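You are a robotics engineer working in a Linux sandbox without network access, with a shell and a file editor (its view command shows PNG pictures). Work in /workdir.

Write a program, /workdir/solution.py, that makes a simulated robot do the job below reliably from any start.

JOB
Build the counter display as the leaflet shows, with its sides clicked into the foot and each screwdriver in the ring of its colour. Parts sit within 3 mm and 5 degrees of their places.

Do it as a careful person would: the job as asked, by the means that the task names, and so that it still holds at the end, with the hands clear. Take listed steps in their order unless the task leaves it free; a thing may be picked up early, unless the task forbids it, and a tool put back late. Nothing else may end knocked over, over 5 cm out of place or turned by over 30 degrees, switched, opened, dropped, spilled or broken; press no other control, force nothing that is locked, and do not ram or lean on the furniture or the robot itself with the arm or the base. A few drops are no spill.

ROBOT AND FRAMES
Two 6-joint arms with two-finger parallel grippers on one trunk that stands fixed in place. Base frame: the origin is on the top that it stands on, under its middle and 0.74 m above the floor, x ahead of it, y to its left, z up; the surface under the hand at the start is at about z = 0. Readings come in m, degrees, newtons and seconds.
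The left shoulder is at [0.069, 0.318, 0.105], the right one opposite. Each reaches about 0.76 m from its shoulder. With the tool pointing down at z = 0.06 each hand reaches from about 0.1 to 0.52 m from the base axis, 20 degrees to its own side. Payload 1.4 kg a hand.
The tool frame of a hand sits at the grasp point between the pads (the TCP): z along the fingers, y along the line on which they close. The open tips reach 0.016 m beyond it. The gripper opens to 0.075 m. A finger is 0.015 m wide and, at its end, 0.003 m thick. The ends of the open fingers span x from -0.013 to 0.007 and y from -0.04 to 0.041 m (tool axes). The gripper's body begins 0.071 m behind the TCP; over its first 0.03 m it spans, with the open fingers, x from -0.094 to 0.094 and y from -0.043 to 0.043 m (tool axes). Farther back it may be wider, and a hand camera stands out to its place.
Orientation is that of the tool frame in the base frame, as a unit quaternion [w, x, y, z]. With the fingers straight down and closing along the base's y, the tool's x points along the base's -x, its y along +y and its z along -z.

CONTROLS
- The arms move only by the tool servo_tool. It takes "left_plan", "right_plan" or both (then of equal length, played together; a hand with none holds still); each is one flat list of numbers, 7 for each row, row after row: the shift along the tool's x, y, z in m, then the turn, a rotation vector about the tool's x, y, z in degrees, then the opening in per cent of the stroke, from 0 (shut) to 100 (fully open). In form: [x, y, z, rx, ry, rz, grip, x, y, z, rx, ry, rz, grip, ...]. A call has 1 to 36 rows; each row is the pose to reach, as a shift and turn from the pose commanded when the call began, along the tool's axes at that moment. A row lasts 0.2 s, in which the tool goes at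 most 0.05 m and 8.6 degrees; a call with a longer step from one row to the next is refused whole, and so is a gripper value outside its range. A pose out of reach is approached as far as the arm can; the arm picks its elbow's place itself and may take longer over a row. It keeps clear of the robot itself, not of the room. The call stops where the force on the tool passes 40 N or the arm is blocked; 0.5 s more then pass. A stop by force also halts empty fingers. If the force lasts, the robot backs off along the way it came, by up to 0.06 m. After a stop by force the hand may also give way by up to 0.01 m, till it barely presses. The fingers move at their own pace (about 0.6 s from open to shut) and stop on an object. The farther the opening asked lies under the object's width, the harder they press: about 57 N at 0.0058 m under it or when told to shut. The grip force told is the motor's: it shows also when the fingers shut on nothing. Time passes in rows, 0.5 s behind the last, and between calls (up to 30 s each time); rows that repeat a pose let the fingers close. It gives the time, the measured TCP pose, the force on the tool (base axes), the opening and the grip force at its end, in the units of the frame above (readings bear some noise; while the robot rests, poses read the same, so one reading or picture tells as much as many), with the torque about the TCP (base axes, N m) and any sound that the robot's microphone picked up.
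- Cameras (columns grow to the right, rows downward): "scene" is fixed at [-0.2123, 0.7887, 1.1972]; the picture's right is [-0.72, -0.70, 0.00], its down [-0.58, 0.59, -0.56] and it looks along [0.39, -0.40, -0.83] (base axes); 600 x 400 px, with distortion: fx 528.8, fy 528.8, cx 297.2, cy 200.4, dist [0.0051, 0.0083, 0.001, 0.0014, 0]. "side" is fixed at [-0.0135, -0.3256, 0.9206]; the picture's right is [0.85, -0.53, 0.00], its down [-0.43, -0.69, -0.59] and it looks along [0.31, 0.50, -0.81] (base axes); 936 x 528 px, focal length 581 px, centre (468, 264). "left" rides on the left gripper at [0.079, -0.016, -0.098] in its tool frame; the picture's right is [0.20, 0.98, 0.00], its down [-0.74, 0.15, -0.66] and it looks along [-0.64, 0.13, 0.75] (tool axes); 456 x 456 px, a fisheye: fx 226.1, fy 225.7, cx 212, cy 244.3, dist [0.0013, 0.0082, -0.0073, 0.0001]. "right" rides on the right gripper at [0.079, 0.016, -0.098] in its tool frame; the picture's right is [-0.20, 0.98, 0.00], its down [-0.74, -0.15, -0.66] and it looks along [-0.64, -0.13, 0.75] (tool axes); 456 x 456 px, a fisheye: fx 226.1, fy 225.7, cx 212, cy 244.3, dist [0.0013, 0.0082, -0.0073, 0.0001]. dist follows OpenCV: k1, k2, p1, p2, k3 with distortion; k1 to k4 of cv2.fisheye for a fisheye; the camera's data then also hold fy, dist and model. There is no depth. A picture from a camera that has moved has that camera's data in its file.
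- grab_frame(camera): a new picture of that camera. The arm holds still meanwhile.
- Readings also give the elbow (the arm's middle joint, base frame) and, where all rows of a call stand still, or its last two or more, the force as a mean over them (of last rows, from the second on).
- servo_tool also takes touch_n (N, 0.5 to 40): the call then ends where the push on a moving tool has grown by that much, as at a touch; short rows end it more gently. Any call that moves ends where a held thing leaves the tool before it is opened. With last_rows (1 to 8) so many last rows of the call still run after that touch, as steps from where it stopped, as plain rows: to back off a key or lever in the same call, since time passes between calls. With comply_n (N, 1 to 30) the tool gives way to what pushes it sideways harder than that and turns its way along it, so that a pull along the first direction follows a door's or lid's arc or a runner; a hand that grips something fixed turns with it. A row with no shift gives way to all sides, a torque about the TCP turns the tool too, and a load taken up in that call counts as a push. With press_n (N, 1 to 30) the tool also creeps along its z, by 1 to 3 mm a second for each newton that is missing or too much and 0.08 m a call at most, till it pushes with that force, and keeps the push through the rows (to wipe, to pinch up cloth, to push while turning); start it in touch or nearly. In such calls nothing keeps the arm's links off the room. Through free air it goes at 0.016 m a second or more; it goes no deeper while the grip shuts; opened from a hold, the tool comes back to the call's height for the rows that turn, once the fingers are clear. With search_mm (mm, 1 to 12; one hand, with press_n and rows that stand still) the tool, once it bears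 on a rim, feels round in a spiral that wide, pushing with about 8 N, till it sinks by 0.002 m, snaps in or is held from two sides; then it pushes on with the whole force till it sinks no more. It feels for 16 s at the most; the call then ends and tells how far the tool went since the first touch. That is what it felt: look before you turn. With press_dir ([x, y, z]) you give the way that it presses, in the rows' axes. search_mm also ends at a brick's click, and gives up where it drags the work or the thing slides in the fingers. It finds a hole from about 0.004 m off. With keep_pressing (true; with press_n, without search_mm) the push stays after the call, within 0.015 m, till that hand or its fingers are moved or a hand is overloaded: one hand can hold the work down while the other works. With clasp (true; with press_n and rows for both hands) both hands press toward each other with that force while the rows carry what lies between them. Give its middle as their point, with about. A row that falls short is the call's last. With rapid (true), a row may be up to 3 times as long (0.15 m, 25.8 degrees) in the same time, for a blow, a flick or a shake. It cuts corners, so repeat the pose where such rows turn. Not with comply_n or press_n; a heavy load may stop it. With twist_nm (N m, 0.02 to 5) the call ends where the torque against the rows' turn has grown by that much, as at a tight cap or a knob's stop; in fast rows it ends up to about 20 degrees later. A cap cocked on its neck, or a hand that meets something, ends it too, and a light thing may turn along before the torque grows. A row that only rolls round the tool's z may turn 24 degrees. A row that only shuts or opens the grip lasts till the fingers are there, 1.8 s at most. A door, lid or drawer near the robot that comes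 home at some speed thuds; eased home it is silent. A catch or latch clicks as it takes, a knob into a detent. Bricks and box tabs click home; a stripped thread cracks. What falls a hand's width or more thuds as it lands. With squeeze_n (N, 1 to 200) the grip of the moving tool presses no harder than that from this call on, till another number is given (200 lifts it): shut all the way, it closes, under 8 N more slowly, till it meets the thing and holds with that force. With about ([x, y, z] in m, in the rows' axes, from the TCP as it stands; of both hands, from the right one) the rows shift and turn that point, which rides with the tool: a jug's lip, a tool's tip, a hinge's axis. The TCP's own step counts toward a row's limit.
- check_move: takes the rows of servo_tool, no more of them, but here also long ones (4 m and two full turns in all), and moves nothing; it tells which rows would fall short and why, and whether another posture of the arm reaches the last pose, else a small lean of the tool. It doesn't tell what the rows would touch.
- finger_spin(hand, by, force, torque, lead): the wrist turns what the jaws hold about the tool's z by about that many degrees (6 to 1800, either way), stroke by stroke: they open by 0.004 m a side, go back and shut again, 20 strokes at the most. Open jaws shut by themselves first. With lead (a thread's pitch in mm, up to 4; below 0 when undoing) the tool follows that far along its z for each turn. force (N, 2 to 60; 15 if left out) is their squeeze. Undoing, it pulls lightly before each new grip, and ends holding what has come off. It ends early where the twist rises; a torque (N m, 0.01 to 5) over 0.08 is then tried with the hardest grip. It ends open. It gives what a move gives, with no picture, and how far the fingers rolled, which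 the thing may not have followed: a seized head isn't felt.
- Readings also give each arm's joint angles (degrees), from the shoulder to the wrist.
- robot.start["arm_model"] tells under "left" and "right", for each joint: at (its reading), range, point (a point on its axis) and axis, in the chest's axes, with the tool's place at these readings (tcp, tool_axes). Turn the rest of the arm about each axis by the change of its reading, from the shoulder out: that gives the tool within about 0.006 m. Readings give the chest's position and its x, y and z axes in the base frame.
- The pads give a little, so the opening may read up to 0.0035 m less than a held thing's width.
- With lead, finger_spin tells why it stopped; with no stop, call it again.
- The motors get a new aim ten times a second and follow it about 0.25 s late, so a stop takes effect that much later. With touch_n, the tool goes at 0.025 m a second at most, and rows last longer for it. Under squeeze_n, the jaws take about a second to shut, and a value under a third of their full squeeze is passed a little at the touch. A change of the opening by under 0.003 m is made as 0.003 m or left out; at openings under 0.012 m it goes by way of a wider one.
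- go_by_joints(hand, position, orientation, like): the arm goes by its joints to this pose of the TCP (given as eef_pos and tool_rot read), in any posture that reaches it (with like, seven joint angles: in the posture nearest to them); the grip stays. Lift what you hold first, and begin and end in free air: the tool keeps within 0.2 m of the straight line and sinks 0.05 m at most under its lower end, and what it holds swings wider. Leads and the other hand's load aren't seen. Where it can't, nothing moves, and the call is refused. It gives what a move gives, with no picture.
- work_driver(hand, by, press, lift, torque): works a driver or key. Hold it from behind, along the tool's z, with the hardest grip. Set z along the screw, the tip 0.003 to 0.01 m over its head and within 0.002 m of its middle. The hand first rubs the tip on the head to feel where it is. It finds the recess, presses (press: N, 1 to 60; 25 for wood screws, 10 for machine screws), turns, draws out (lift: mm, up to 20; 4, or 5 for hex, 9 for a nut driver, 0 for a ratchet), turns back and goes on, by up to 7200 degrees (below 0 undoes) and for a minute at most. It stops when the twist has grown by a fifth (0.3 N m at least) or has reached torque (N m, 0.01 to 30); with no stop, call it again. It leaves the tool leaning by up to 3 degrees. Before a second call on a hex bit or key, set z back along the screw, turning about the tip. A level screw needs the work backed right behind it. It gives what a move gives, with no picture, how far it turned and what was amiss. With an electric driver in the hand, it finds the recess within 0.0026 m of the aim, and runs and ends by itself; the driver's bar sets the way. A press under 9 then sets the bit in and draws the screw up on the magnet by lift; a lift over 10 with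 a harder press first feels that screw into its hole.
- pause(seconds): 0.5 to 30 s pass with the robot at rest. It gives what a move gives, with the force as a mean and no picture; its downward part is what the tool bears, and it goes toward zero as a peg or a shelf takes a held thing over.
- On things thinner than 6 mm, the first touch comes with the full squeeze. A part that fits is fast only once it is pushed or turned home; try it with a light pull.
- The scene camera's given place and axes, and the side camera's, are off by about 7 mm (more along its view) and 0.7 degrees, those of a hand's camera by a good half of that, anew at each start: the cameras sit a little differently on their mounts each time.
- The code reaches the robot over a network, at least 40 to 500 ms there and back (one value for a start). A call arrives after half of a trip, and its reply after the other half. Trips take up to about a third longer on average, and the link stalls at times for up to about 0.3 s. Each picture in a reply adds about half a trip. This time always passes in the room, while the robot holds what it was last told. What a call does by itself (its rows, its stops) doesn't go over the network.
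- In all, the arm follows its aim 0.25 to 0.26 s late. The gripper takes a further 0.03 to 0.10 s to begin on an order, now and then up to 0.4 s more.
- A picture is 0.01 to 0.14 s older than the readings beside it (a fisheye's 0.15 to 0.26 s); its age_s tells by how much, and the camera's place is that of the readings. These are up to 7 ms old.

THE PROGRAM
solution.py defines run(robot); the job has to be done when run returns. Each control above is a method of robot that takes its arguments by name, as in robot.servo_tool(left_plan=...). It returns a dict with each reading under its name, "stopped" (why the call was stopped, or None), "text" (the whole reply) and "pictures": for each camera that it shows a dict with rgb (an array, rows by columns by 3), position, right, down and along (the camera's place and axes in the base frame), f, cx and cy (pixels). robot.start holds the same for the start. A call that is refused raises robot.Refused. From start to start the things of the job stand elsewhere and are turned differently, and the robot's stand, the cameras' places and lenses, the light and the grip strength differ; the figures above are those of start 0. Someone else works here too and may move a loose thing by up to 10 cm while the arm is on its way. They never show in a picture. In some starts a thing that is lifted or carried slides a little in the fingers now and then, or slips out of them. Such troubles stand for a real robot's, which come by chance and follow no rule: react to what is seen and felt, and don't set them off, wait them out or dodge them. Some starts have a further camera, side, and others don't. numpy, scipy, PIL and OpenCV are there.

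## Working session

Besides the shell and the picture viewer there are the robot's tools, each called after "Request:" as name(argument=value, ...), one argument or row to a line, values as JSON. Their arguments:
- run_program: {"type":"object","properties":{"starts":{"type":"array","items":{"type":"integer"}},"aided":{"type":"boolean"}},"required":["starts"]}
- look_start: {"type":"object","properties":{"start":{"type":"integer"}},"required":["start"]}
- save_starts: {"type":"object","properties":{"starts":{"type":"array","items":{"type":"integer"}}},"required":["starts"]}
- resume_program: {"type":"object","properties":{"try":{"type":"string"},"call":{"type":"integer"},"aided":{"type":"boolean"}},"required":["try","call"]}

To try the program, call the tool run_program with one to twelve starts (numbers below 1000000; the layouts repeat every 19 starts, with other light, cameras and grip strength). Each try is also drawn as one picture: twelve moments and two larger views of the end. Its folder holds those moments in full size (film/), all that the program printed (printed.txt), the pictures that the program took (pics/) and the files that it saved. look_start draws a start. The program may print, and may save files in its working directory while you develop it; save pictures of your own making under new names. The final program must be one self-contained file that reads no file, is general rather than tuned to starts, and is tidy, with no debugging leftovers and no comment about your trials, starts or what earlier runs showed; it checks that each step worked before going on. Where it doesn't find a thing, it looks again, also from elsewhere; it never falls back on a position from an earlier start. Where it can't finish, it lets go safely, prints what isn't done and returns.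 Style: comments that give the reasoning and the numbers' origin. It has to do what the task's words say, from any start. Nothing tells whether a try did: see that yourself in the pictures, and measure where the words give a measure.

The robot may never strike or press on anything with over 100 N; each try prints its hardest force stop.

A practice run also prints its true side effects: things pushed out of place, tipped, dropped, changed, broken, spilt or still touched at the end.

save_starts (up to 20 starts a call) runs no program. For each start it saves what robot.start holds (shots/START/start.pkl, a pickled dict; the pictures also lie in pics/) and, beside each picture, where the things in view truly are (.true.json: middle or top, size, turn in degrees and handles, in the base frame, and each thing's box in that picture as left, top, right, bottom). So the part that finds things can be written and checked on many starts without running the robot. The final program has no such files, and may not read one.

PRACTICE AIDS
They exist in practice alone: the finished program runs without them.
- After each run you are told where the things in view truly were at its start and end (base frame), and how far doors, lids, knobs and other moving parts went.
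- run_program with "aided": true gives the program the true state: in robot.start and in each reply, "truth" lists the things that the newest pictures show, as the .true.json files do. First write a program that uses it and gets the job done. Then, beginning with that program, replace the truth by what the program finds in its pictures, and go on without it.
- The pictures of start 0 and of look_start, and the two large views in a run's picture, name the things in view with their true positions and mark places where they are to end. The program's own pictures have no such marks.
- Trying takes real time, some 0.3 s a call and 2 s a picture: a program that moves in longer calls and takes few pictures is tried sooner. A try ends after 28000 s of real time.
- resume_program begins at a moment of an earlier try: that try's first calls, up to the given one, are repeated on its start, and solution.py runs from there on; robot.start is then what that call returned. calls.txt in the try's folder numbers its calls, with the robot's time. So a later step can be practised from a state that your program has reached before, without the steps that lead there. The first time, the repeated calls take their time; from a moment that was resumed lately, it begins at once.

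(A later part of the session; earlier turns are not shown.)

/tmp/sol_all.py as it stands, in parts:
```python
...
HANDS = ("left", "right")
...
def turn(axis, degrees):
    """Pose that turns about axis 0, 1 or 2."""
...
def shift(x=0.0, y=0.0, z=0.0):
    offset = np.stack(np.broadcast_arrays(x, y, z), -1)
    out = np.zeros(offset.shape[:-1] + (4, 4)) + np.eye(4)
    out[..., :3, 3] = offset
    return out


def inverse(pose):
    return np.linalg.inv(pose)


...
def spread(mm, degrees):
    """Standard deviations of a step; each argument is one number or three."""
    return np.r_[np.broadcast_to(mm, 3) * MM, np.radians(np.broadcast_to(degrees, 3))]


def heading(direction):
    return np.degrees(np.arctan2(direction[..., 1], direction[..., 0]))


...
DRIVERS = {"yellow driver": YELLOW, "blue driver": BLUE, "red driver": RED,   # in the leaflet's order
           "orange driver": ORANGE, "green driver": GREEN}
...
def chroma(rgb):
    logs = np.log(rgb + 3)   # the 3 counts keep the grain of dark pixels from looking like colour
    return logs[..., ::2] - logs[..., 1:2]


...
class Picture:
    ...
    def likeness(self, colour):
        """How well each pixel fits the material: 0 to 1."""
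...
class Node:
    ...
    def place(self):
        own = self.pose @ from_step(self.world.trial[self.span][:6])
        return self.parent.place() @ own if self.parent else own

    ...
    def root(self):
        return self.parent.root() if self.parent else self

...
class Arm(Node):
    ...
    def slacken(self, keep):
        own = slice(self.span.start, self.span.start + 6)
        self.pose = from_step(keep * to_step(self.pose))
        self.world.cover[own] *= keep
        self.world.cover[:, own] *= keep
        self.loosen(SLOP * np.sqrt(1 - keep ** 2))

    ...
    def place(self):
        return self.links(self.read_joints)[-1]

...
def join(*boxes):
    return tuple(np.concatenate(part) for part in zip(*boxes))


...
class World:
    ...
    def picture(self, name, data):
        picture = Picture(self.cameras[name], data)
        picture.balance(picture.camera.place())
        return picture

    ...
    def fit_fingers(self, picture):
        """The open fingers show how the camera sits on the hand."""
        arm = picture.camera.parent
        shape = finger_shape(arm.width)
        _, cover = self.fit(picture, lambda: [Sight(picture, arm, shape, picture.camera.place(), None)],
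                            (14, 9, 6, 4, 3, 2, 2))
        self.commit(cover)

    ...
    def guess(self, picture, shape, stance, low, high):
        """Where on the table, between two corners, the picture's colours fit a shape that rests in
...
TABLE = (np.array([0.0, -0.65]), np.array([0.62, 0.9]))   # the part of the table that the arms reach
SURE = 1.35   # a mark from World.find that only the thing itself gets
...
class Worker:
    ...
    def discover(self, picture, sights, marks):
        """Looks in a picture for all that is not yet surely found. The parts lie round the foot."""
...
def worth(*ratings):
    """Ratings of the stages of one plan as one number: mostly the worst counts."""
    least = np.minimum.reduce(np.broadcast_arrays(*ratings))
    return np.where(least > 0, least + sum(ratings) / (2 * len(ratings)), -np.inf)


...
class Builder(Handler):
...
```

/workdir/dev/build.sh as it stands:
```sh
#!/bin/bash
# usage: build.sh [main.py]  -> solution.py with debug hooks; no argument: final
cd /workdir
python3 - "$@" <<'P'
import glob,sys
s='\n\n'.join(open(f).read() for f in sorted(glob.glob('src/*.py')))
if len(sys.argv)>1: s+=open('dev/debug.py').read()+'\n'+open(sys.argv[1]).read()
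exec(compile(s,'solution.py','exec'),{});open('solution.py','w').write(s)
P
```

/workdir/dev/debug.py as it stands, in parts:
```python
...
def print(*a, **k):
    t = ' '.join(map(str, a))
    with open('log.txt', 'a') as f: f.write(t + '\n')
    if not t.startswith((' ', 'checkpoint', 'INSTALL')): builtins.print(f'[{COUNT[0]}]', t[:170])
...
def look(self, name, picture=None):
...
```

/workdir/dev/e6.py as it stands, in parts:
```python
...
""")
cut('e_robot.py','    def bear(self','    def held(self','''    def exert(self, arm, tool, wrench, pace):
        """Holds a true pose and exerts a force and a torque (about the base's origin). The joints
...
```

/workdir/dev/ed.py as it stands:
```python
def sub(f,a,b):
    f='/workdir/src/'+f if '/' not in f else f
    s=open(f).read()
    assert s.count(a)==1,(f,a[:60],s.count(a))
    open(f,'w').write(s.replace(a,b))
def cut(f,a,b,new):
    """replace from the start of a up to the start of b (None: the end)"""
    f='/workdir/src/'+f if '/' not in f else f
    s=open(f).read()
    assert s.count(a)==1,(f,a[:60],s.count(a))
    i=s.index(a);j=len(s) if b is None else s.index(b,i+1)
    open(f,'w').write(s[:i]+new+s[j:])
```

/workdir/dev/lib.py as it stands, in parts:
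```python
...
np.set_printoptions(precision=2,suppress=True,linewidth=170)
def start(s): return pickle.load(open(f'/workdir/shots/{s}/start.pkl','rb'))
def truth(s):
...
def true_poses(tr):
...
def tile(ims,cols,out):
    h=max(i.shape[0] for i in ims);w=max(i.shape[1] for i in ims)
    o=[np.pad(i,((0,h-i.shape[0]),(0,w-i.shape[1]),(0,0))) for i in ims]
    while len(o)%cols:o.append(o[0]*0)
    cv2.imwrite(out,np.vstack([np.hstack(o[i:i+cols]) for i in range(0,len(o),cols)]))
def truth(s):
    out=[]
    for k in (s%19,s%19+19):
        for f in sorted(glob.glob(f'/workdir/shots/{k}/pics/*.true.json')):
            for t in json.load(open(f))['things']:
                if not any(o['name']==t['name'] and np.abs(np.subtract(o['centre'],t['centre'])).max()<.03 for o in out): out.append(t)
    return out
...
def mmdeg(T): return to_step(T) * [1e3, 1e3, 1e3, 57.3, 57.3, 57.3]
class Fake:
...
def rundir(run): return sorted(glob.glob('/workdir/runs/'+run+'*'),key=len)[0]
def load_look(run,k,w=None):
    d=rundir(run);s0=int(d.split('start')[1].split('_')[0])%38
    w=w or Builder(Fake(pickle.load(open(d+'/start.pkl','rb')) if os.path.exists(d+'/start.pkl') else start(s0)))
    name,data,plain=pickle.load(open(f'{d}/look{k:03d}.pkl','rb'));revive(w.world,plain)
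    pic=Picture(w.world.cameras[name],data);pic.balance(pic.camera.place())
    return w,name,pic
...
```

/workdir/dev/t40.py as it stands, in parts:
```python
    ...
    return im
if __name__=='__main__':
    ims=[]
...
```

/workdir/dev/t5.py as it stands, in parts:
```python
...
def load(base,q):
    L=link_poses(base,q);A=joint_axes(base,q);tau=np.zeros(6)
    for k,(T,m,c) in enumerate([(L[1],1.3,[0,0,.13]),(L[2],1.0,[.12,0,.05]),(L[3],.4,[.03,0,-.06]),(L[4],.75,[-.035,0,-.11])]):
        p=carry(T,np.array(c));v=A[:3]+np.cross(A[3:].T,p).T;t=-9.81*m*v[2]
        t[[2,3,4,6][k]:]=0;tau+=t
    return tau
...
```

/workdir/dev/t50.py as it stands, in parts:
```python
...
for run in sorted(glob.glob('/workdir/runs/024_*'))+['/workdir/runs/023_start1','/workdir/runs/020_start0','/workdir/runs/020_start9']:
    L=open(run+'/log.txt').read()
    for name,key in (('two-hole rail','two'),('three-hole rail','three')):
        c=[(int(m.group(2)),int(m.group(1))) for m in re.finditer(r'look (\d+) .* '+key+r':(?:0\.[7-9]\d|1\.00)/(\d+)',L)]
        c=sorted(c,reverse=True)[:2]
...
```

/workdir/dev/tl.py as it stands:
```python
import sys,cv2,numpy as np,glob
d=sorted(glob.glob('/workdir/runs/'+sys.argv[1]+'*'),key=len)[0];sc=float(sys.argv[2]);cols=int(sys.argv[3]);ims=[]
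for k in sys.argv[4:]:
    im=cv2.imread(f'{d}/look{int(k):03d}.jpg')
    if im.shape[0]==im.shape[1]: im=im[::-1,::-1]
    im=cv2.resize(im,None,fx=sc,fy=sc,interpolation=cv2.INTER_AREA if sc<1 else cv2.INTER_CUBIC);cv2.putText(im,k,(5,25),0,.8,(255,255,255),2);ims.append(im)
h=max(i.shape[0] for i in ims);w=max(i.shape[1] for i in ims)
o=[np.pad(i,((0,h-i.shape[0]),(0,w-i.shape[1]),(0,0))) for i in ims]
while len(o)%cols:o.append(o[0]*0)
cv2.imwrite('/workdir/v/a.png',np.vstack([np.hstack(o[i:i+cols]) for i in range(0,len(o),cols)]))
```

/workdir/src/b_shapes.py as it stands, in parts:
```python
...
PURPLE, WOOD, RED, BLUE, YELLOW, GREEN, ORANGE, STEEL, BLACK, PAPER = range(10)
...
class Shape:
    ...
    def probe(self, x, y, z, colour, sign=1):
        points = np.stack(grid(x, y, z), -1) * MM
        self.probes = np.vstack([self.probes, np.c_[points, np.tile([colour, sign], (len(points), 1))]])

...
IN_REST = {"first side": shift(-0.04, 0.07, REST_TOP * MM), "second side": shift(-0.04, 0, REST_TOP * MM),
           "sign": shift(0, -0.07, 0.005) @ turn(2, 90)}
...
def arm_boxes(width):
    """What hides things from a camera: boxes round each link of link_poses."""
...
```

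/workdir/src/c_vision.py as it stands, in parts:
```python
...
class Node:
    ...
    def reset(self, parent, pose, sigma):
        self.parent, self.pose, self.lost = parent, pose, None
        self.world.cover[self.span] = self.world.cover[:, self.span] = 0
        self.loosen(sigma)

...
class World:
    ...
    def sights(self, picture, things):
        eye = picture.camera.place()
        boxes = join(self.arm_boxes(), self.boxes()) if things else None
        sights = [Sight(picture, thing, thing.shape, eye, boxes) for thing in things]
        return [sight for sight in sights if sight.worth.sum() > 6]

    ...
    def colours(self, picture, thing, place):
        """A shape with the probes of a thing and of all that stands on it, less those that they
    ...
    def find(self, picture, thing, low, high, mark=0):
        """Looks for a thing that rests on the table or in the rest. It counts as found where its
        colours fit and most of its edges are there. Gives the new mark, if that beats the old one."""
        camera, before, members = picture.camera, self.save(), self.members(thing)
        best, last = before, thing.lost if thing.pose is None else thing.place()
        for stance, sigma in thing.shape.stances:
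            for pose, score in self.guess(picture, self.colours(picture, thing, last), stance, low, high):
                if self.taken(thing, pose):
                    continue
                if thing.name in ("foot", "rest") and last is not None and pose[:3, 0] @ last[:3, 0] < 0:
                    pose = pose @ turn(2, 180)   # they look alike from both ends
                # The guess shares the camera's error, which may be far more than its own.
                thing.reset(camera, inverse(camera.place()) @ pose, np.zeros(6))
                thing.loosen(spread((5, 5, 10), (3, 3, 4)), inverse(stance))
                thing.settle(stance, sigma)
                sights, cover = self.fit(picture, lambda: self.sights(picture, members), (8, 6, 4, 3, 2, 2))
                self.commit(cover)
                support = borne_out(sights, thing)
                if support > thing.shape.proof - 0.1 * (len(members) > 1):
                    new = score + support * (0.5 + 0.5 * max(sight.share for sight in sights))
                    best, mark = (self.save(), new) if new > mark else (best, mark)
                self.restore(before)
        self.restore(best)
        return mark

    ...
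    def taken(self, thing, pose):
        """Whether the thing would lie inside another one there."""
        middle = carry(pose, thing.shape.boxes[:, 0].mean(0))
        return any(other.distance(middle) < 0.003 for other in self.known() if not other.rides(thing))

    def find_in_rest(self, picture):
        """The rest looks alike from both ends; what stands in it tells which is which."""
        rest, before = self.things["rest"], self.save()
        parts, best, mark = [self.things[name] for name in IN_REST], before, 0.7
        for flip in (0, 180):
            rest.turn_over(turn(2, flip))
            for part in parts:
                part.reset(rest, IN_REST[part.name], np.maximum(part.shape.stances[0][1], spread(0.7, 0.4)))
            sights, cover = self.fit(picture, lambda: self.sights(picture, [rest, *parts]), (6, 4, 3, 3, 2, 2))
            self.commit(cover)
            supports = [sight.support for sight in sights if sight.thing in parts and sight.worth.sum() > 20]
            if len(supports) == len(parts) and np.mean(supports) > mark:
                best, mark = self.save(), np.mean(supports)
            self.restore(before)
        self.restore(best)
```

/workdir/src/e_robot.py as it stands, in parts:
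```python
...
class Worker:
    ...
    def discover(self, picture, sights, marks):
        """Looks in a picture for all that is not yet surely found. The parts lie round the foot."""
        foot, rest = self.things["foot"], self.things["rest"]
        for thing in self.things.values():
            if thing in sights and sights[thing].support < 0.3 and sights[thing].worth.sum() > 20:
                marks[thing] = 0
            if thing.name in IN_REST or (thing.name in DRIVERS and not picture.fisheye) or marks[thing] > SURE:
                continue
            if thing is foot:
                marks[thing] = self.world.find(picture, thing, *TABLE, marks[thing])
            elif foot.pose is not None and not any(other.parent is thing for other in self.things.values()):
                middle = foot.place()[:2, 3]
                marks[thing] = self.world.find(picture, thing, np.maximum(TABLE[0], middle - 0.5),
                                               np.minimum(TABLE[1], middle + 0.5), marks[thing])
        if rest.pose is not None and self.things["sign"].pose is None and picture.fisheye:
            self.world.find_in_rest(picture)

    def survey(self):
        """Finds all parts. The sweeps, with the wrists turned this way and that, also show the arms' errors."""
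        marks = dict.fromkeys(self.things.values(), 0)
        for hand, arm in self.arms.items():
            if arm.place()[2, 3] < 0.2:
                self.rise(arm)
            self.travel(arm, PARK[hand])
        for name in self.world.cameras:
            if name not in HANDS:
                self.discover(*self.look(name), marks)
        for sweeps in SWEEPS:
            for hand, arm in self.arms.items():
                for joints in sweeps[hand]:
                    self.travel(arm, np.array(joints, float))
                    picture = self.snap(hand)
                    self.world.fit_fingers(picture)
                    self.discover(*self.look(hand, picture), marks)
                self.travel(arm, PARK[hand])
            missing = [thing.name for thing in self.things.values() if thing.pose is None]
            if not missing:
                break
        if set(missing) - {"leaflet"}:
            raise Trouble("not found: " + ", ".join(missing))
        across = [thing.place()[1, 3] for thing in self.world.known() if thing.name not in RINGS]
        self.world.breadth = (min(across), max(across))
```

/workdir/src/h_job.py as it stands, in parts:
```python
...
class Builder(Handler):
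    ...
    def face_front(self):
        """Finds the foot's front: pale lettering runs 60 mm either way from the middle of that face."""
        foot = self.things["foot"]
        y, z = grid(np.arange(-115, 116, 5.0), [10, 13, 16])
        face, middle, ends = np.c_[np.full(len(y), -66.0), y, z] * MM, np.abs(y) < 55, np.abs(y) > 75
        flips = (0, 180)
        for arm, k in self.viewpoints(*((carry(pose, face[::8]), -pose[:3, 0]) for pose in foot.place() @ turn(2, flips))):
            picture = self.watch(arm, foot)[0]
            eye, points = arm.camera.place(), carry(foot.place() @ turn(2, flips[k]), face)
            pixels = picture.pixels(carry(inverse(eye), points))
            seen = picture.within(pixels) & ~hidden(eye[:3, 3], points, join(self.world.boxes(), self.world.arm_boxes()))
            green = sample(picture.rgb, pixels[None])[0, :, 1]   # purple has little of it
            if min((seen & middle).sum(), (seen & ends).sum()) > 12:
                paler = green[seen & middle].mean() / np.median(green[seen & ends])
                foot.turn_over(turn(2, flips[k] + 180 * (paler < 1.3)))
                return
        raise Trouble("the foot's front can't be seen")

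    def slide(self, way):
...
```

```bash
cd /workdir; python3 dev/tl.py 028_start23 0.55 3 2 5 9 15 16 19; grep -n "def rest_shape" -A32 src/b_shapes.py; sed -n 283,375p src/c_vision.py
```

```text
176:def rest_shape():
177-    shape = board(138, 88, REST_TOP, WOOD, 6)
178-    shape.probe(np.linspace(-128, 128, 6), [-40, 35, 80], REST_TOP, WOOD)
179-    shape.probe([-152, 152], np.linspace(-75, 75, 4), 12, WOOD, -1)
180-    shape.probe(np.linspace(-120, 120, 5), [-102, 102], 12, WOOD, -1)
181-    return shape
182-
183-
184-def driver_shape(colour, stubby):
185-    """z runs from the handle's front face toward its butt; lying on a flat, x is up."""
186-    butt, shaft, blade, radius = (56, 40, 13, 3.0) if stubby else (100, 100, 12, 2.75)
187-    handle = [(0, 9.2), (0.06 * butt, 14.4), (0.12 * butt, 14.4), (0.3 * butt, 11), (0.52 * butt, 14.4), (butt - 7, 14.4)]
188-    shape = Shape()
189-    shape.shaft, shape.butt, shape.shrink = shaft * MM, butt * MM, 5 * MM
190-    shape.stances = [(shift(z=12.5 * MM) @ turn(1, -90), spread(0.3, (2, 0.5, 0)))]
191-    rings = shape.loft(handle, 6, colour)
192-    for k in range(6):
193-        for ring, inner, kind in ((rings[0], rings[1], RIM), (rings[-1], rings[-2], PRINT)):
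194-            along = ring[k] - ring[k - 1]
195-            face = np.cross(along, (inner[k] - ring[k]) * (1 if kind == RIM else -1))
196-            shape.edge(ring[k - 1], ring[k], face, (0, 0, -1 if kind == RIM else 1), colour, kind, 3)
197-    shape.loft([(blade - shaft, radius), (0, radius)], 12, STEEL, 4)
198-    shape.loft([(1 - shaft, radius - 0.8), (blade - shaft, radius - 0.4)], 12, BLACK, 2)
199-    shape.box((-12.5, -14.4, 0), (12.5, 14.4, butt))
200-    shape.box((-radius, -radius, -shaft), (radius, radius, 0))
201-    for z in np.linspace(6, butt - 13, 6):
202-        shape.probe(0, [-7, 7], z, colour)
203-        shape.probe(0, [-22, 22], z, colour, -1)
204-    shape.probe(0, [-7, 7], [-14, butt + 8], colour, -1)
205-    return shape
206-
207-
208-LEAFLET_LEAN = 26.8   # an A3 sheet (297 mm) that stands 265 mm high

    def links(self, read_joints):
        *links, tool = link_poses(*self.truth(read_joints))
        return [*links, tool @ super().place()]

    def place(self):
        return self.links(self.read_joints)[-1]

    def solve(self, tool):
        """The joint readings at which the tool truly has this pose, and their room to the limits."""
        true, room = solve_joints(self.truth(self.read_joints)[0], tool @ inverse(self.pose))
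        read = true
        for _ in range(2):
            read = read + true - self.truth(read)[1]
        return read, np.minimum(room, joint_room(read))

    def slope(self):
        base, joints = self.truth(self.read_joints)
        axes, out = joint_axes(base, joints), np.zeros((6, len(self.world.trial)))
        out[:, self.span] = np.c_[adjoint(self.place()), axes, axes * weight_torques(self.read_joints), adjoint(base)]
        return out

    def commit(self):
        super().commit()
        self.errors = self.errors + self.world.trial[self.span][6:]

    def boxes(self, joints=None):
        links = self.links(self.read_joints if joints is None else joints)
        return gather([(pose, boxes, 0) for pose, boxes in zip(links, arm_boxes(self.width))])


def camera_pose(data):
    out = shift(*data["position"])
    out[:3, :3] = Rotation.from_matrix(np.c_[data["right"], data["down"], data["along"]]).as_matrix()
    return out


def gather(items):
    """Poses and half sizes of all boxes, from (pose, boxes, shrink) triples."""
    return (np.concatenate([pose @ shift(*boxes[:, 0].T) for pose, boxes, _ in items]),
            np.concatenate([np.maximum(boxes[:, 1] - shrink, 1e-5) for _, boxes, shrink in items]))


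def join(*boxes):
    return tuple(np.concatenate(part) for part in zip(*boxes))


class Sight:
    """The edges of one thing that a picture should show, and how the picture bears them out."""

    def __init__(self, picture, thing, shape, eye, boxes):
        self.picture, self.thing = picture, thing
        relative = inverse(eye) @ thing.place()
        edges = shape.edges
        toward = unit(inverse(relative)[:3, 3] - edges[:, :3])
        first, second = (edges[:, 6:9] * toward).sum(1), (edges[:, 9:12] * toward).sum(1)
        kinds, rim = edges[:, 13].copy(), edges[:, 13] == RIM
        outline = rim & (first * second < 0)
        crease = rim & (np.minimum(first, second) > 0.15) & ((edges[:, 6:9] * edges[:, 9:12]).sum(1) < 0.3)
        kinds[outline] = OUTLINE
        keep = (kinds == OUTLINE) | crease | (~rim & (first > 0.2))
        # Round a hole the colour lies outside, so `away` always leads off the colour.
        away = edges[:, 9:12] + edges[:, 6:9] * rim[:, None] * np.where(outline, 1, -1)[:, None]
        local = carry(relative, edges[:, :3])
        pixels = picture.pixels(local)
        tangent = (picture.pixels(local + 1e-4 * edges[:, 3:6] @ relative[:3, :3].T) - pixels) / 1e-4
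        length = np.linalg.norm(tangent, axis=1)
        facing = keep.sum()
        keep &= picture.within(pixels, 5) & (local[:, 2] > 0.01) & (length > 1e-3)
        if boxes is not None and keep.any():
            keep[keep] = ~hidden(eye[:3, 3], carry(eye, local[keep]), boxes)
        normals = unit(tangent[:, ::-1] * [1, -1])
        side = picture.pixels(local + 1e-4 * away @ relative[:3, :3].T) - pixels
        self.normals = (normals * np.sign((normals * side).sum(1))[:, None])[keep]
        self.points, self.colours, self.kinds = edges[keep, :3], edges[keep, 12], kinds[keep]
        # Samples closer than about 4 pixels share their grain, so together they count as one.
        self.worth = np.minimum(length[keep] * 3.5 * MM / 4, 1)
        self.share, self.support = keep.sum() / max(facing, 1), 0.0

    def project(self, eye):
        """Pixels, and their shift along the normals for a step of the thing in base axes."""
        points = carry(self.thing.place(), self.points)
        local = carry(inverse(eye), points)
        pixels = self.picture.pixels(local)
        moved = self.picture.pixels(local + 1e-5 * eye[:3, None, :3])
        gradient = ((moved - pixels) * self.normals).sum(-1).T / 1e-5
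        return pixels, np.c_[gradient, np.cross(points, gradient)]

    def measure(self, eye, cover, limit):
        pixels, rows = self.project(eye)
        self.reach = np.clip(2.5 * np.sqrt(((rows @ cover) * rows).sum(1) + 0.6), 2, limit)
        offsets, self.clear = self.picture.trace(pixels, self.normals, self.reach, self.colours, self.kinds)
        self.found = pixels + offsets[:, None] * self.normals
```

View /workdir/v/a.png

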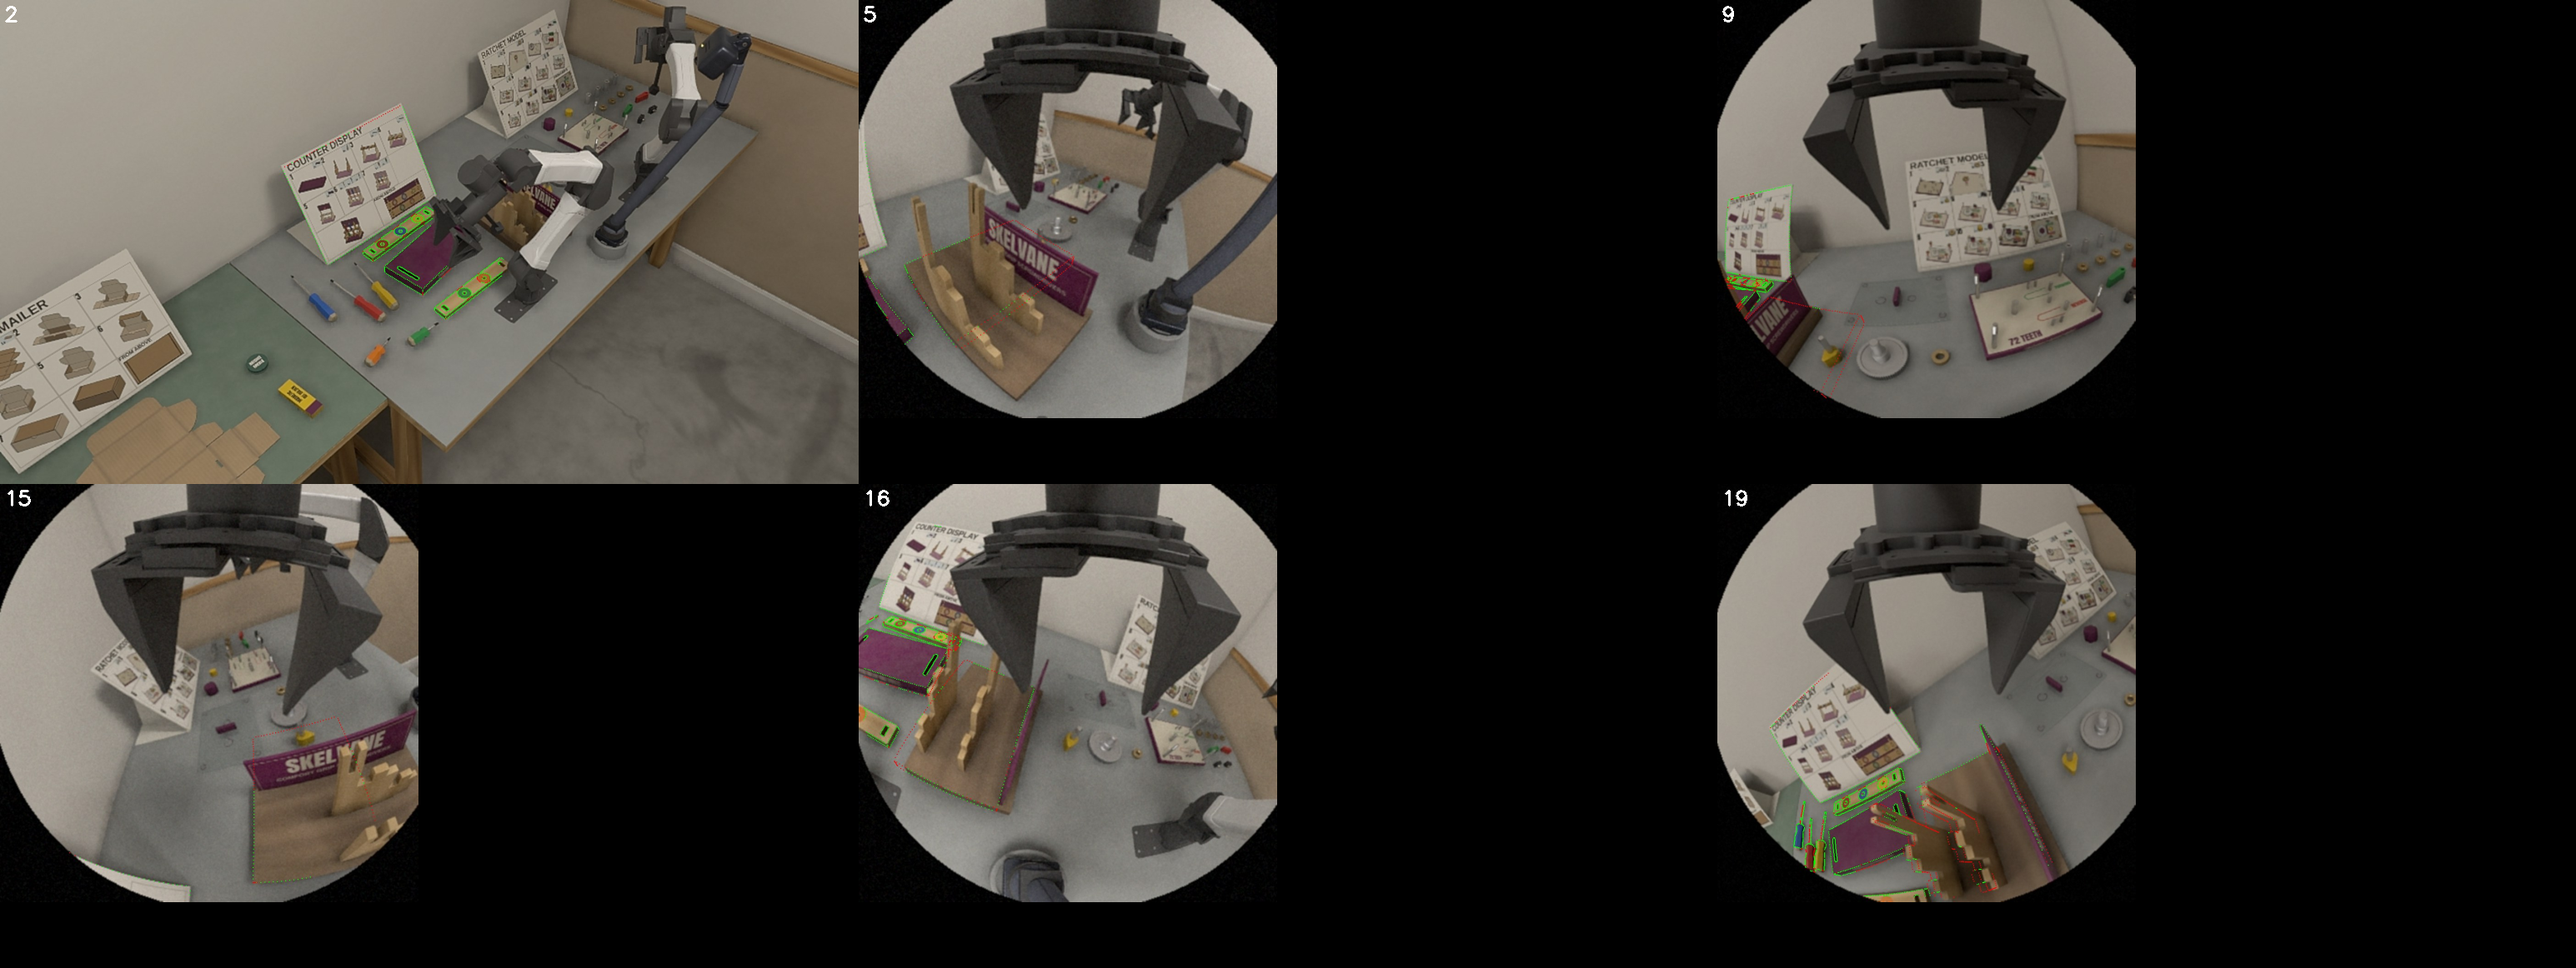

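```bash
cd /workdir/dev; cat > t62.py <<'E'
from lib import *
ims=[]
for k in (5,16):
    w,name,pic=load_look('028_start23',k)
    L=pic.likeness(WOOD)
    ims+= [pic.data['rgb'][...,::-1].copy(), np.repeat((L*255).astype('uint8')[...,None],3,2)]
    if k==5:
        for p in [(100,300),(170,400),(220,350),(150,330),(135,265),(90,290)]: print(p,pic.chroma[p[1],p[0]],pic.rgb[p[1],p[0]])
    rest=w.things['rest'];eye=pic.camera.place()
    true=shift(.255,.098,0)@turn(2,-7)
    print('true probe',pic.probe(rest.shape,true[None],eye,w.world.arm_boxes()))
    for pose,sc in w.world.guess(pic,rest.shape,rest.shape.stances[0][0],*TABLE): print(pose[:3,3]*1e3,heading(pose[:3,0]),sc)
tile(ims,4,'/workdir/v/a.png')
E
python3 t62.py; grep -n "IN_REST\b" -A4 ../src/b_shapes.py | head -30; grep -n "proof" ../src/*.py
```

```text
(100, 300) [ 0.01 -0.12] [26. 26. 21.]
(170, 400) [0.02 0.02] [59. 56. 55.]
(220, 350) [ 0.05 -0.03] [139. 130. 120.]
(150, 330) [ 0.05 -0.01] [91. 85. 80.]
(135, 265) [ 0.07 -0.03] [39. 35. 34.]
(90, 290) [ 0.07 -0.02] [24. 22. 20.]
true probe (array([0.76]), array([1.]))
[252.93  85.06   0.  ] -6.584104875835766 0.7282788276672363
[257.88 121.14   0.  ] 172.77729216660288 0.6495582580566406
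true probe (array([0.58]), array([0.94]))
[252.98 131.27   0.  ] 172.707951022043 0.5942848941614461
[249.42 148.87   0.  ] -174.2698266908244 0.4937802705653878
[262.46 121.77   0.  ] 16.832800124446106 0.48926099538803103
[266.01 148.5    0.  ] -170.0327506789215 0.4860859984575316
106:IN_REST = {"first side": shift(-0.04, 0.07, REST_TOP * MM), "second side": shift(-0.04, 0, REST_TOP * MM),
107-           "sign": shift(0, -0.07, 0.005) @ turn(2, 90)}
108-
109-
110-def foot_shape():
../src/b_shapes.py:21:        self.proof = 0.7                 # the share of its edges that a picture must bear out
../src/b_shapes.py:216:    shape.proof = 0.45   # it hardly stands out from the wall
../src/c_vision.py:586:                if support > thing.shape.proof - 0.1 * (len(members) > 1):
```

View /workdir/v/a.png

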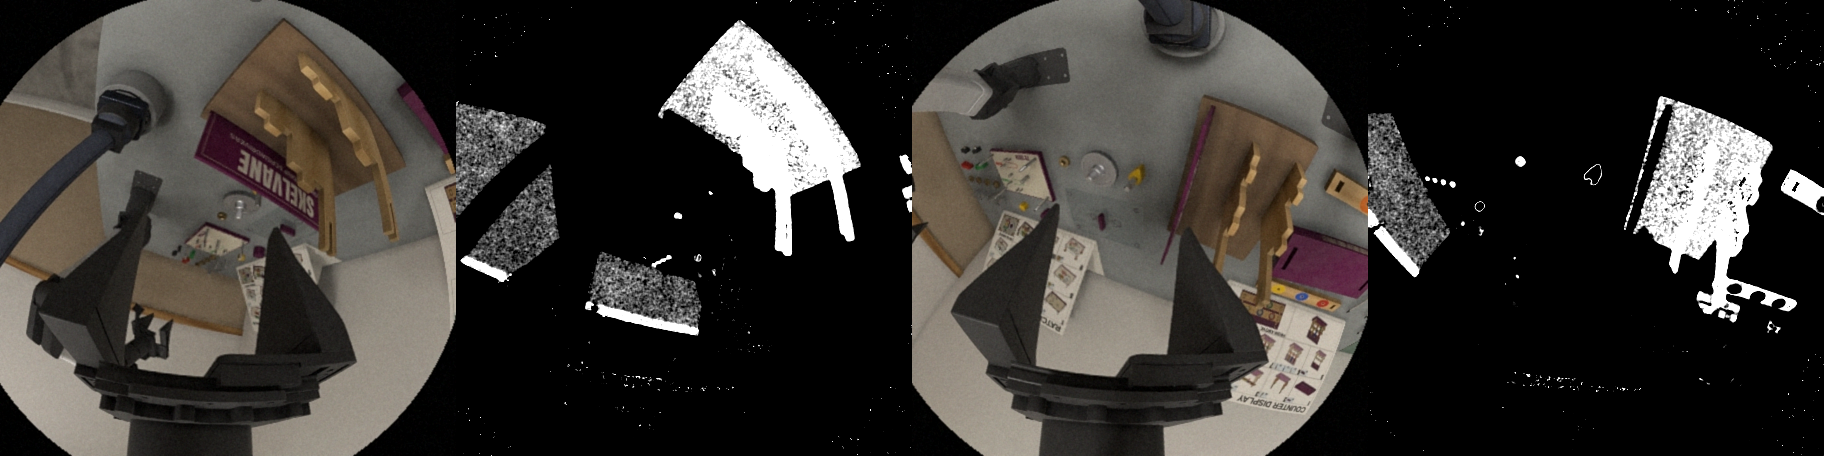

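```bash
cd /workdir/dev; sed -n 108,175p ../src/b_shapes.py; cat > t63.py <<'E'
"""offline replay of the survey from saved looks"""
from lib import *
import re
def replay(run):
    d=rundir(run);s=int(d.split('start')[1]);w=Builder(Fake(pickle.load(open(d+'/start.pkl','rb'))));W=w.world
    log=open(d+'/log.txt').read().split('checkpoint front')[0]
    ks=[int(k) for k in re.findall(r'look (\d+) ',log)];calls=re.findall(r'look \d+ \w+ c(\d+)',log)
    marks=dict.fromkeys(w.things.values(),0);hist=[];t0=time.time();n=0
    for i,k in enumerate(ks):
        if i and calls[i]==calls[i-1]: continue
        name,data,plain=pickle.load(open(f'{d}/look{k:03d}.pkl','rb'))
        for arm in w.arms.values():
            f=plain[0][W.nodes.index(arm)];q=f['read_joints']
            arm.slacken(np.exp(-np.linalg.norm(q-arm.read_joints)/40));arm.read,arm.read_joints,arm.width=f['read'],q,f['width']
        pic=W.picture(name,data)
        if name in HANDS: W.fit_fingers(pic);n+=1
        m=marks[w.things['rest']]
        w.discover(*w.look(name,pic),marks)
        r=w.things['rest']
        if marks[r]!=m: hist.append('%d:%.2f'%(k,marks[r])+(str((r.place()[:2,3]*1e3).round().astype(int)) if r.pose is not None else ''))
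        if n==9: break
    P=true_poses(truth(s));out=[]
    for nm in IN_REST:
        t=w.things[nm]
        out.append('none' if t.root().pose is None else str(mmdeg(inverse(P[nm]@turn(2,180*(P[nm][:3,0]@t.place()[:3,0]<0 and nm=='sign')))@t.place())[[0,1,5]].round().astype(int)))
    print(run,' '.join(hist),'|',' '.join(out),'| low',[(t.name[:3],round(float(m),2)) for t,m in marks.items() if m<SURE and t.name not in IN_REST],'%.0fs'%(time.time()-t0),flush=True)
if __name__=='__main__':
    for r in sys.argv[1:]: replay(r)
E
(python3 t63.py $(cd ../runs; ls -d 028*) > /tmp/a.out 2>&1 &); python3 t63.py $(cd ../runs; ls -d 024* 020_start0 020_start1 020_start9); cat /tmp/a.out
```

```text
def foot_shape():
    shape = board(66, 130, FOOT_TOP, PURPLE, 5)
    for y in (-SIDE_Y, SIDE_Y):
        shape.outline(rectangle(35.3, 4.9, FOOT_TOP, y), (0, 0, 1), PURPLE, OPENING, 2.5, hole=True)
    shape.probe(np.linspace(-58, 58, 5), [-123, -90, -45, 0, 45, 90, 123], FOOT_TOP, PURPLE)
    shape.probe([-80, 80], np.linspace(-120, 120, 7), FOOT_TOP / 2, PURPLE, -1)
    shape.probe(np.linspace(-55, 55, 4), [-144, 144], FOOT_TOP / 2, PURPLE, -1)
    return shape


def rail_shape(rings):
    shape = board(20, 128, RAIL_TOP, WOOD, 4)
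    for y in (-SIDE_Y, SIDE_Y):
        shape.outline(rectangle(10.3, 4.9, RAIL_TOP, y), (0, 0, 1), WOOD, OPENING, 2.5, hole=True)
    for colour, y in rings.items():
        shape.outline(circle(18, y, RAIL_TOP, 28), (0, 0, 1), colour, PRINT)
        shape.outline(circle(5.5, y, RAIL_TOP, 8), (0, 0, 1), colour, PRINT, hole=True)
        shape.probe([-9, 9], [y - 9, y + 9], RAIL_TOP, colour)
        shape.probe([-12, 12], y, RAIL_TOP, colour)
        shape.probe(0, [y - 12, y + 12], RAIL_TOP, colour)
        shape.probe([-12, 12], [y - 25, y + 25], RAIL_TOP, WOOD)
    shape.probe([-14, 14], [-122, -100, 100, 122], RAIL_TOP, WOOD)
    shape.probe([-32, 32], np.linspace(-120, 120, 7), RAIL_TOP / 2, WOOD, -1)
    shape.probe(0, [-140, 140], RAIL_TOP / 2, WOOD, -1)
    return shape


def side_shape():
    """The origin lies midway between the shoulders that sit on the foot."""
    def tenon(x, z):
        top = z + TENON_HEIGHT
        return [(x - 10, z), (x - 10, top - 2), (x - 8, top), (x + 8, top), (x + 10, top - 2), (x + 10, z)]

    profile = [(-62, 0), (-62, 48), *tenon(*STEPS["two-hole rail"]), (-14, 48), (-14, 96),
               *tenon(*STEPS["three-hole rail"]), (40, 96), (40, POST_TOP), (46, POST_TOP), (48, POST_TOP - 3),
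               (48, FORK_BOTTOM), (54, FORK_BOTTOM), (54, POST_TOP - 3), (56, POST_TOP), (62, POST_TOP), (62, 0),
               (35, 0), (35, 3 - TAB_DEPTH), (32, -TAB_DEPTH), (-32, -TAB_DEPTH), (-35, 3 - TAB_DEPTH), (-35, 0)]
    shape = Shape()
    shape.stances = [(shift(z=REST_TOP * MM), spread(0.7, (2.5, 0.5, 0)))]   # it can lean in its slot
    shape.prism([(x, -4.5, z) for x, z in profile], (0, 9, 0), WOOD, 3.5)
    for x0, x1, z0, z1 in [(-35, 35, -TAB_DEPTH, 0), (-62, 62, 0, 48), (-14, 62, 48, 96), (-48, -28, 48, 64),
                           (2, 22, 96, 112), (40, 62, 96, POST_TOP)]:
        shape.box((x0, -4.5, z0), (x1, 4.5, z1))
    shape.probe([-56, -30, 0, 30, 56], 0, [8, 40], WOOD)
    shape.probe([-7, 25, 56], 0, [65, 90], WOOD)
    shape.probe([46, 56], 0, [110, 130], WOOD)
    shape.probe([44, 58], 0, [150, 165], WOOD)
    shape.probe(-38, 0, 57, WOOD)
    shape.probe(12, 0, 105, WOOD)
    for x, z in [(-72, 35), (-60, 62), (-38, 78), (-26, 90), (-10, 110), (12, 126), (28, 140), (28, 165),
                 (51, 182), (73, 165), (73, 130), (73, 95), (73, 60)]:
        shape.probe(x, 0, z, WOOD, -1)
    return shape


def sign_shape():
    """The origin lies at the middle of the lower edge. Both faces bear the same print."""
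    shape = board(2.5, 130, 110, PURPLE, 5)
    shape.stances = [(shift(z=5 * MM), spread(0.7, (0.3, 2.5, 0)))]
    shape.probe(0, np.linspace(-118, 118, 7), [22, 98], PURPLE)
    shape.probe(0, [-118, 118], [47, 72], PURPLE)
    shape.probe(0, np.linspace(-118, 118, 7), 120, PURPLE, -1)
    shape.probe(0, [-140, 140], [30, 60, 95], PURPLE, -1)
    return shape


020_start0 2:1.67[ 361 -127] | [1 0 0] [-1  0  0] [-1  0  0] | low [] 14s
020_start1 1:1.12[302  90] 2:1.50[292  94] | [-1  5  0] [-3  6  0] [5 3 0] | low [] 13s
020_start9 1:1.46[ 319 -336] | [-6 -1 -1] [-7 -1 -1] [-1  7 -1] | low [('ora', 0.0)] 21s
024_start10 1:1.35[ 323 -140] | [1 1 0] [2 1 0] [ 1 -2  0] | low [('res', 1.35)] 18s
024_start18 9:1.35[ 362 -327] | [ 2 -8  0] [ 2 -9  0] [-8 -2  0] | low [('res', 1.35)] 17s
024_start2 1:0.98[321  70] 2:1.11[353  73] 3:1.19[400  20] 5:1.35[344  66] | [ 5 -1  0] [ 5 -2  0] [-1 -4 -1] | low [('lea', 1.25)] 28s
024_start4 3:1.16[255  94] | [ 3 -1  0] [ 2 -2  0] [-1 -3  0] | low [('res', 1.16)] 18s
024_start5 5:1.42[ 366 -123] | [ 2 -2  0] [ 3 -1  0] [-1 -3  0] | low [] 9s
024_start6 1:1.42[372  72] | [ 3  0 -1] [ 3  0 -1] [ 0 -3 -1] | low [('ora', 1.27)] 10s
024_start7 1:1.51[ 349 -315] | [-5 -2 -1] [-6 -2 -1] [-3  5 -1] | low [] 9s
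024_start8 1:0.89[223  85] 2:1.44[304 103] | [-1  2  0] [-1  2  0] [2 2 0] | low [] 7s
028_start11 5:1.18[ 315 -343] 9:1.37[ 357 -323] | [ -5 -14  -1] [-4 -6 -1] [-8  6 -1] | low [('lea', 1.17)] 18s
028_start13 4:1.01[297 -33] 5:1.36[299 -36] | [-2 -1  1] [-2 -1  1] [-1  2  0] | low [] 18s
028_start21 1:1.36[355  77] | [0 0 0] [ 0 -1  0] [0 0 0] | low [] 15s
028_start23 2:0.96[212  58] 4:1.15[299  42] 9:0.00[296  40] | none none none | low [('res', 0.0)] 20s
028_start24 5:1.39[ 360 -123] | [-2 -2  0] [-1 -2  0] [-2  1  0] | low [] 16s
028_start27 2:1.51[324 108] | [2 2 0] [3 1 0] [ 1 -3  0] | low [] 14s
028_start31 1:1.38[233  -7] | [2 0 0] [2 0 0] [ 0 -2  0] | low [] 16s
028_start37 1:1.38[ 372 -299] | [-1  0  0] [-1 -1  0] [0 1 0] | low [] 16s
```

```bash
cd /workdir/dev; python3 - <<'E' || exit
from ed import *
cut('c_vision.py','    def find_in_rest(self, picture):',None,'''    def fill_rest(self):
        """Puts the panels where they stand at first. They make the rest easier to find, and tell its ends apart."""
        for name, pose in IN_REST.items():
            part = self.things[name]
            part.reset(self.things["rest"], pose, np.maximum(part.shape.stances[0][1], spread(0.7, 0.4)))
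''')
sub('c_vision.py','''        best, last = before, thing.lost if thing.pose is None else thing.place()
        for stance, sigma in thing.shape.stances:
            for pose, score in self.guess(picture, self.colours(picture, thing, last), stance, low, high):
                if self.taken(thing, pose):
                    continue
                if thing.name in ("foot", "rest") and last is not None and pose[:3, 0] @ last[:3, 0] < 0:
                    pose = pose @ turn(2, 180)   # they look alike from both ends
''','''        best, last = before, shift(*camera.place()[:2, 3]) if thing.pose is None else thing.place()
        reversible = thing.name == "foot" or (thing.name == "rest" and self.things["sign"] not in members)
        for stance, sigma in thing.shape.stances:
            for pose, score in self.guess(picture, self.colours(picture, thing, last), stance, low, high):
                if self.taken(thing, pose):
                    continue
                if reversible and pose[:3, 0] @ last[:3, 0] < 0:   # it looks alike from both ends
                    pose = pose @ turn(2, 180)
''')
cut('e_robot.py','        foot, rest = self.things["foot"], self.things["rest"]','    def survey(self):','''        foot = self.things["foot"]
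        for thing in marks:
            if thing in sights and sights[thing].support < 0.3 and sights[thing].worth.sum() > 20:
                marks[thing] = 0
            if marks[thing] > SURE or (thing.name in DRIVERS and not picture.fisheye):
                continue
            if thing.name == "rest":
                self.world.fill_rest()
            if thing is foot:
                marks[thing] = self.world.find(picture, thing, *TABLE, marks[thing])
            elif foot.pose is not None:
                middle = foot.place()[:2, 3]
                marks[thing] = self.world.find(picture, thing, np.maximum(TABLE[0], middle - 0.5),
                                               np.minimum(TABLE[1], middle + 0.5), marks[thing])

''')
sub('e_robot.py','marks = dict.fromkeys(self.things.values(), 0)','marks = {thing: 0 for thing in self.things.values() if thing.name not in IN_REST}')
sub('e_robot.py','''            missing = [thing.name for thing in self.things.values() if thing.pose is None]
            if not missing:
                break
        if set(missing) - {"leaflet"}:
''','''            if min(marks.values()) > 0:
                break
        missing = [thing.name for thing in marks if thing.pose is None and thing.name != "leaflet"]
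        if missing:
''')
sub('/workdir/dev/t63.py','marks=dict.fromkeys(w.things.values(),0)','marks={t:0 for t in w.things.values() if t.name not in IN_REST}')
E
(python3 t63.py $(cd ../runs; ls -d 028*) > /tmp/a.out 2>&1 &); python3 t63.py $(cd ../runs; ls -d 024* 020_start0 020_start1 020_start9); cat /tmp/a.out
```

```text
020_start0 2:1.41[ 361 -127] | [ 0 -1  0] [-1 -1  0] [-1  0  0] | low [] 12s
020_start1 2:1.43[291  92] | [-2  4  0] [-3  4  0] [4 3 0] | low [] 15s
020_start9 1:1.48[ 325 -337] | [-2 -2  0] [-3 -2  0] [-3  2  0] | low [('ora', 1.25)] 14s
024_start10 2:1.34[ 327 -143] 9:1.51[ 323 -137] | [-1 -2  0] [-1 -2  0] [-2  1  0] | low [] 21s
024_start18 2:1.36[ 358 -325] 5:1.28[ 363 -328] 9:1.34[ 362 -326] 10:1.46[ 362 -325] | [ 3 -6  0] [ 3 -7  0] [-7 -2 -1] | low [('lea', 1.24)] 21s
024_start2 5:1.17[345  68] 6:1.30[346  69] 9:1.39[343  70] | [ 5  0 -1] [6 0 0] [ 0 -6 -1] | low [('lea', 1.07)] 35s
024_start4 2:1.55[257  88] | [0 0 0] [ 0 -1  0] [-1  1  0] | low [] 18s
024_start5 1:1.49[ 365 -120] | [ 2 -1  0] [3 0 0] [ 0 -2  0] | low [] 10s
024_start6 2:1.11[369  75] 3:1.12[360  75] 4:1.27[358  74] 5:1.42[357  73] | [ 3  1 -1] [ 3  1 -1] [ 0 -3 -1] | low [('ora', 1.32)] 13s
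024_start7 1:1.16[ 344 -317] 2:1.64[ 324 -318] | [-7 -1 -1] [-7 -1 -1] [-2  7 -1] | low [] 9s
024_start8 2:1.68[305 104] | [-2  3  0] [-2  2  0] [2 3 0] | low [] 8s
028_start11 9:1.35[ 363 -322] 10:1.47[ 366 -320] | [  0 -13  -1] [ 1 -5 -1] [-6  1  0] | low [('lea', 1.18), ('two', 1.35)] 16s
028_start13 1:1.43[297 -33] | [-3  2  1] [-3  2  1] [1 3 0] | low [] 15s
028_start21 1:1.25[352  70] 2:1.28[348  72] 5:1.52[346  68] | [ 5 -1  0] [ 5 -1  0] [-1 -6  0] | low [] 17s
028_start23 1:1.37[253  98] | [2 0 0] [2 0 0] [ 0 -2  0] | low [] 14s
028_start24 2:1.27[ 357 -123] 5:1.45[ 359 -123] | [-3 -2  0] [-2 -2  0] [-2  2  0] | low [] 18s
028_start27 1:1.33[317  95] 2:1.59[307 102] | [0 2 0] [0 1 0] [1 0 0] | low [] 14s
028_start31 1:1.40[231  -8] | [1 1 0] [1 1 0] [ 1 -1  0] | low [] 16s
028_start37 1:1.25[ 357 -314] 2:1.61[ 357 -310] 5:1.01[ 357 -320] 9:1.47[ 356 -319] | [-3 -1  0] [-2 -2  0] [-1  3  0] | low [] 26s
```

```bash
cd /workdir; dev/build.sh dev/x0.py && echo built
```

```text
built
```

Request:
run_program(
  starts=[23],
)

```text
start 23: the program ran to its end; ended at 1071 s after 476 calls; force stops 0; side effects: none; picture: runs/029_start23/film.png
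truly, at the start (base frame, m): display foot middle [0.337, 0.365, 0.013], turned -85.0 degrees; display sign middle [0.243, 0.029, 0.06], turned -7.0 degrees; green stubby screwdriver middle [0.167, 0.582, 0.013], turned -6.0 degrees; orange stubby screwdriver middle [0.208, 0.696, 0.013], turned 11.0 degrees; two-hole rail middle [0.176, 0.378, 0.007], turned -92.0 degrees; red screwdriver middle [0.369, 0.622, 0.013], turned 92.0 degrees; blue screwdriver middle [0.46, 0.696, 0.013], turned 85.0 degrees; yellow screwdriver middle [0.371, 0.556, 0.013], turned 80.0 degrees; three-hole rail middle [0.465, 0.365, 0.007], turned -90.0 degrees; stepped display side middle [0.219, 0.172, 0.101], turned -97.0 degrees; stepped display side middle [0.211, 0.103, 0.101], turned -97.0 degrees; clear model cover middle [0.425, -0.17, 0.012], turned -90.0 degrees; wide bronze bush middle [0.27, -0.25, 0.005], turned -90.0 degrees; ratchet model base middle [0.325, -0.42, 0.037], turned -90.0 degrees; toothed ratchet wheel middle [0.275, -0.16, 0.025], turned -90.0 degrees; model leaflet middle [0.624, -0.42, 0.133], turned -90.0 degrees
truly, at the end (base frame, m): display foot middle [0.337, 0.365, 0.013], turned -85.0 degrees; display sign middle [0.387, 0.369, 0.216], turned -85.0 degrees; green stubby screwdriver middle [0.258, 0.506, 0.013], turned 102.0 degrees; orange stubby screwdriver middle [0.303, 0.325, 0.098], turned -115.0 degrees; two-hole rail middle [0.299, 0.361, 0.081], turned -85.0 degrees; red screwdriver middle [0.343, 0.438, 0.136], turned -114.0 degrees; blue screwdriver middle [0.351, 0.365, 0.136], turned -113.0 degrees; yellow screwdriver middle [0.356, 0.294, 0.136], turned -42.0 degrees; three-hole rail middle [0.35, 0.366, 0.129], turned -85.0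 degrees; stepped display side middle [0.327, 0.474, 0.102], turned -85.0 degrees; stepped display side middle [0.348, 0.255, 0.102], turned -84.0 degrees; ratchet model base middle [0.325, -0.42, 0.037], turned -90.0 degrees; green model pawl middle [0.317, -0.623, 0.011], turned -82.0 degrees; red model pawl middle [0.323, -0.733, 0.011], turned -98.0 degrees; toothed ratchet wheel middle [0.275, -0.16, 0.025], turned -90.0 degrees; model leaflet middle [0.624, -0.42, 0.133], turned -90.0 degrees
truly, parts that move: brown mailer right inner wall turns from 90 (shut) to 0 (open) degrees: -0 at the start, -0 to -0 on the way, -0 at the end
[76] new: the sign jams
[154] new: the left arm was stopped: stopped in row 9 (left hand): the held thing left the tool; the commanded pose is now the measured one
[155] new: no hand can take the green driver where it is
[155] new: out of the left arm's reach
[155] new: out of the left arm's reach
[155] new: out of the left arm's reach
[155] new: out of the left arm's reach
[155] new: out of the left arm's reach
[155] new: out of the left arm's reach
[155] Not done: green driver
```

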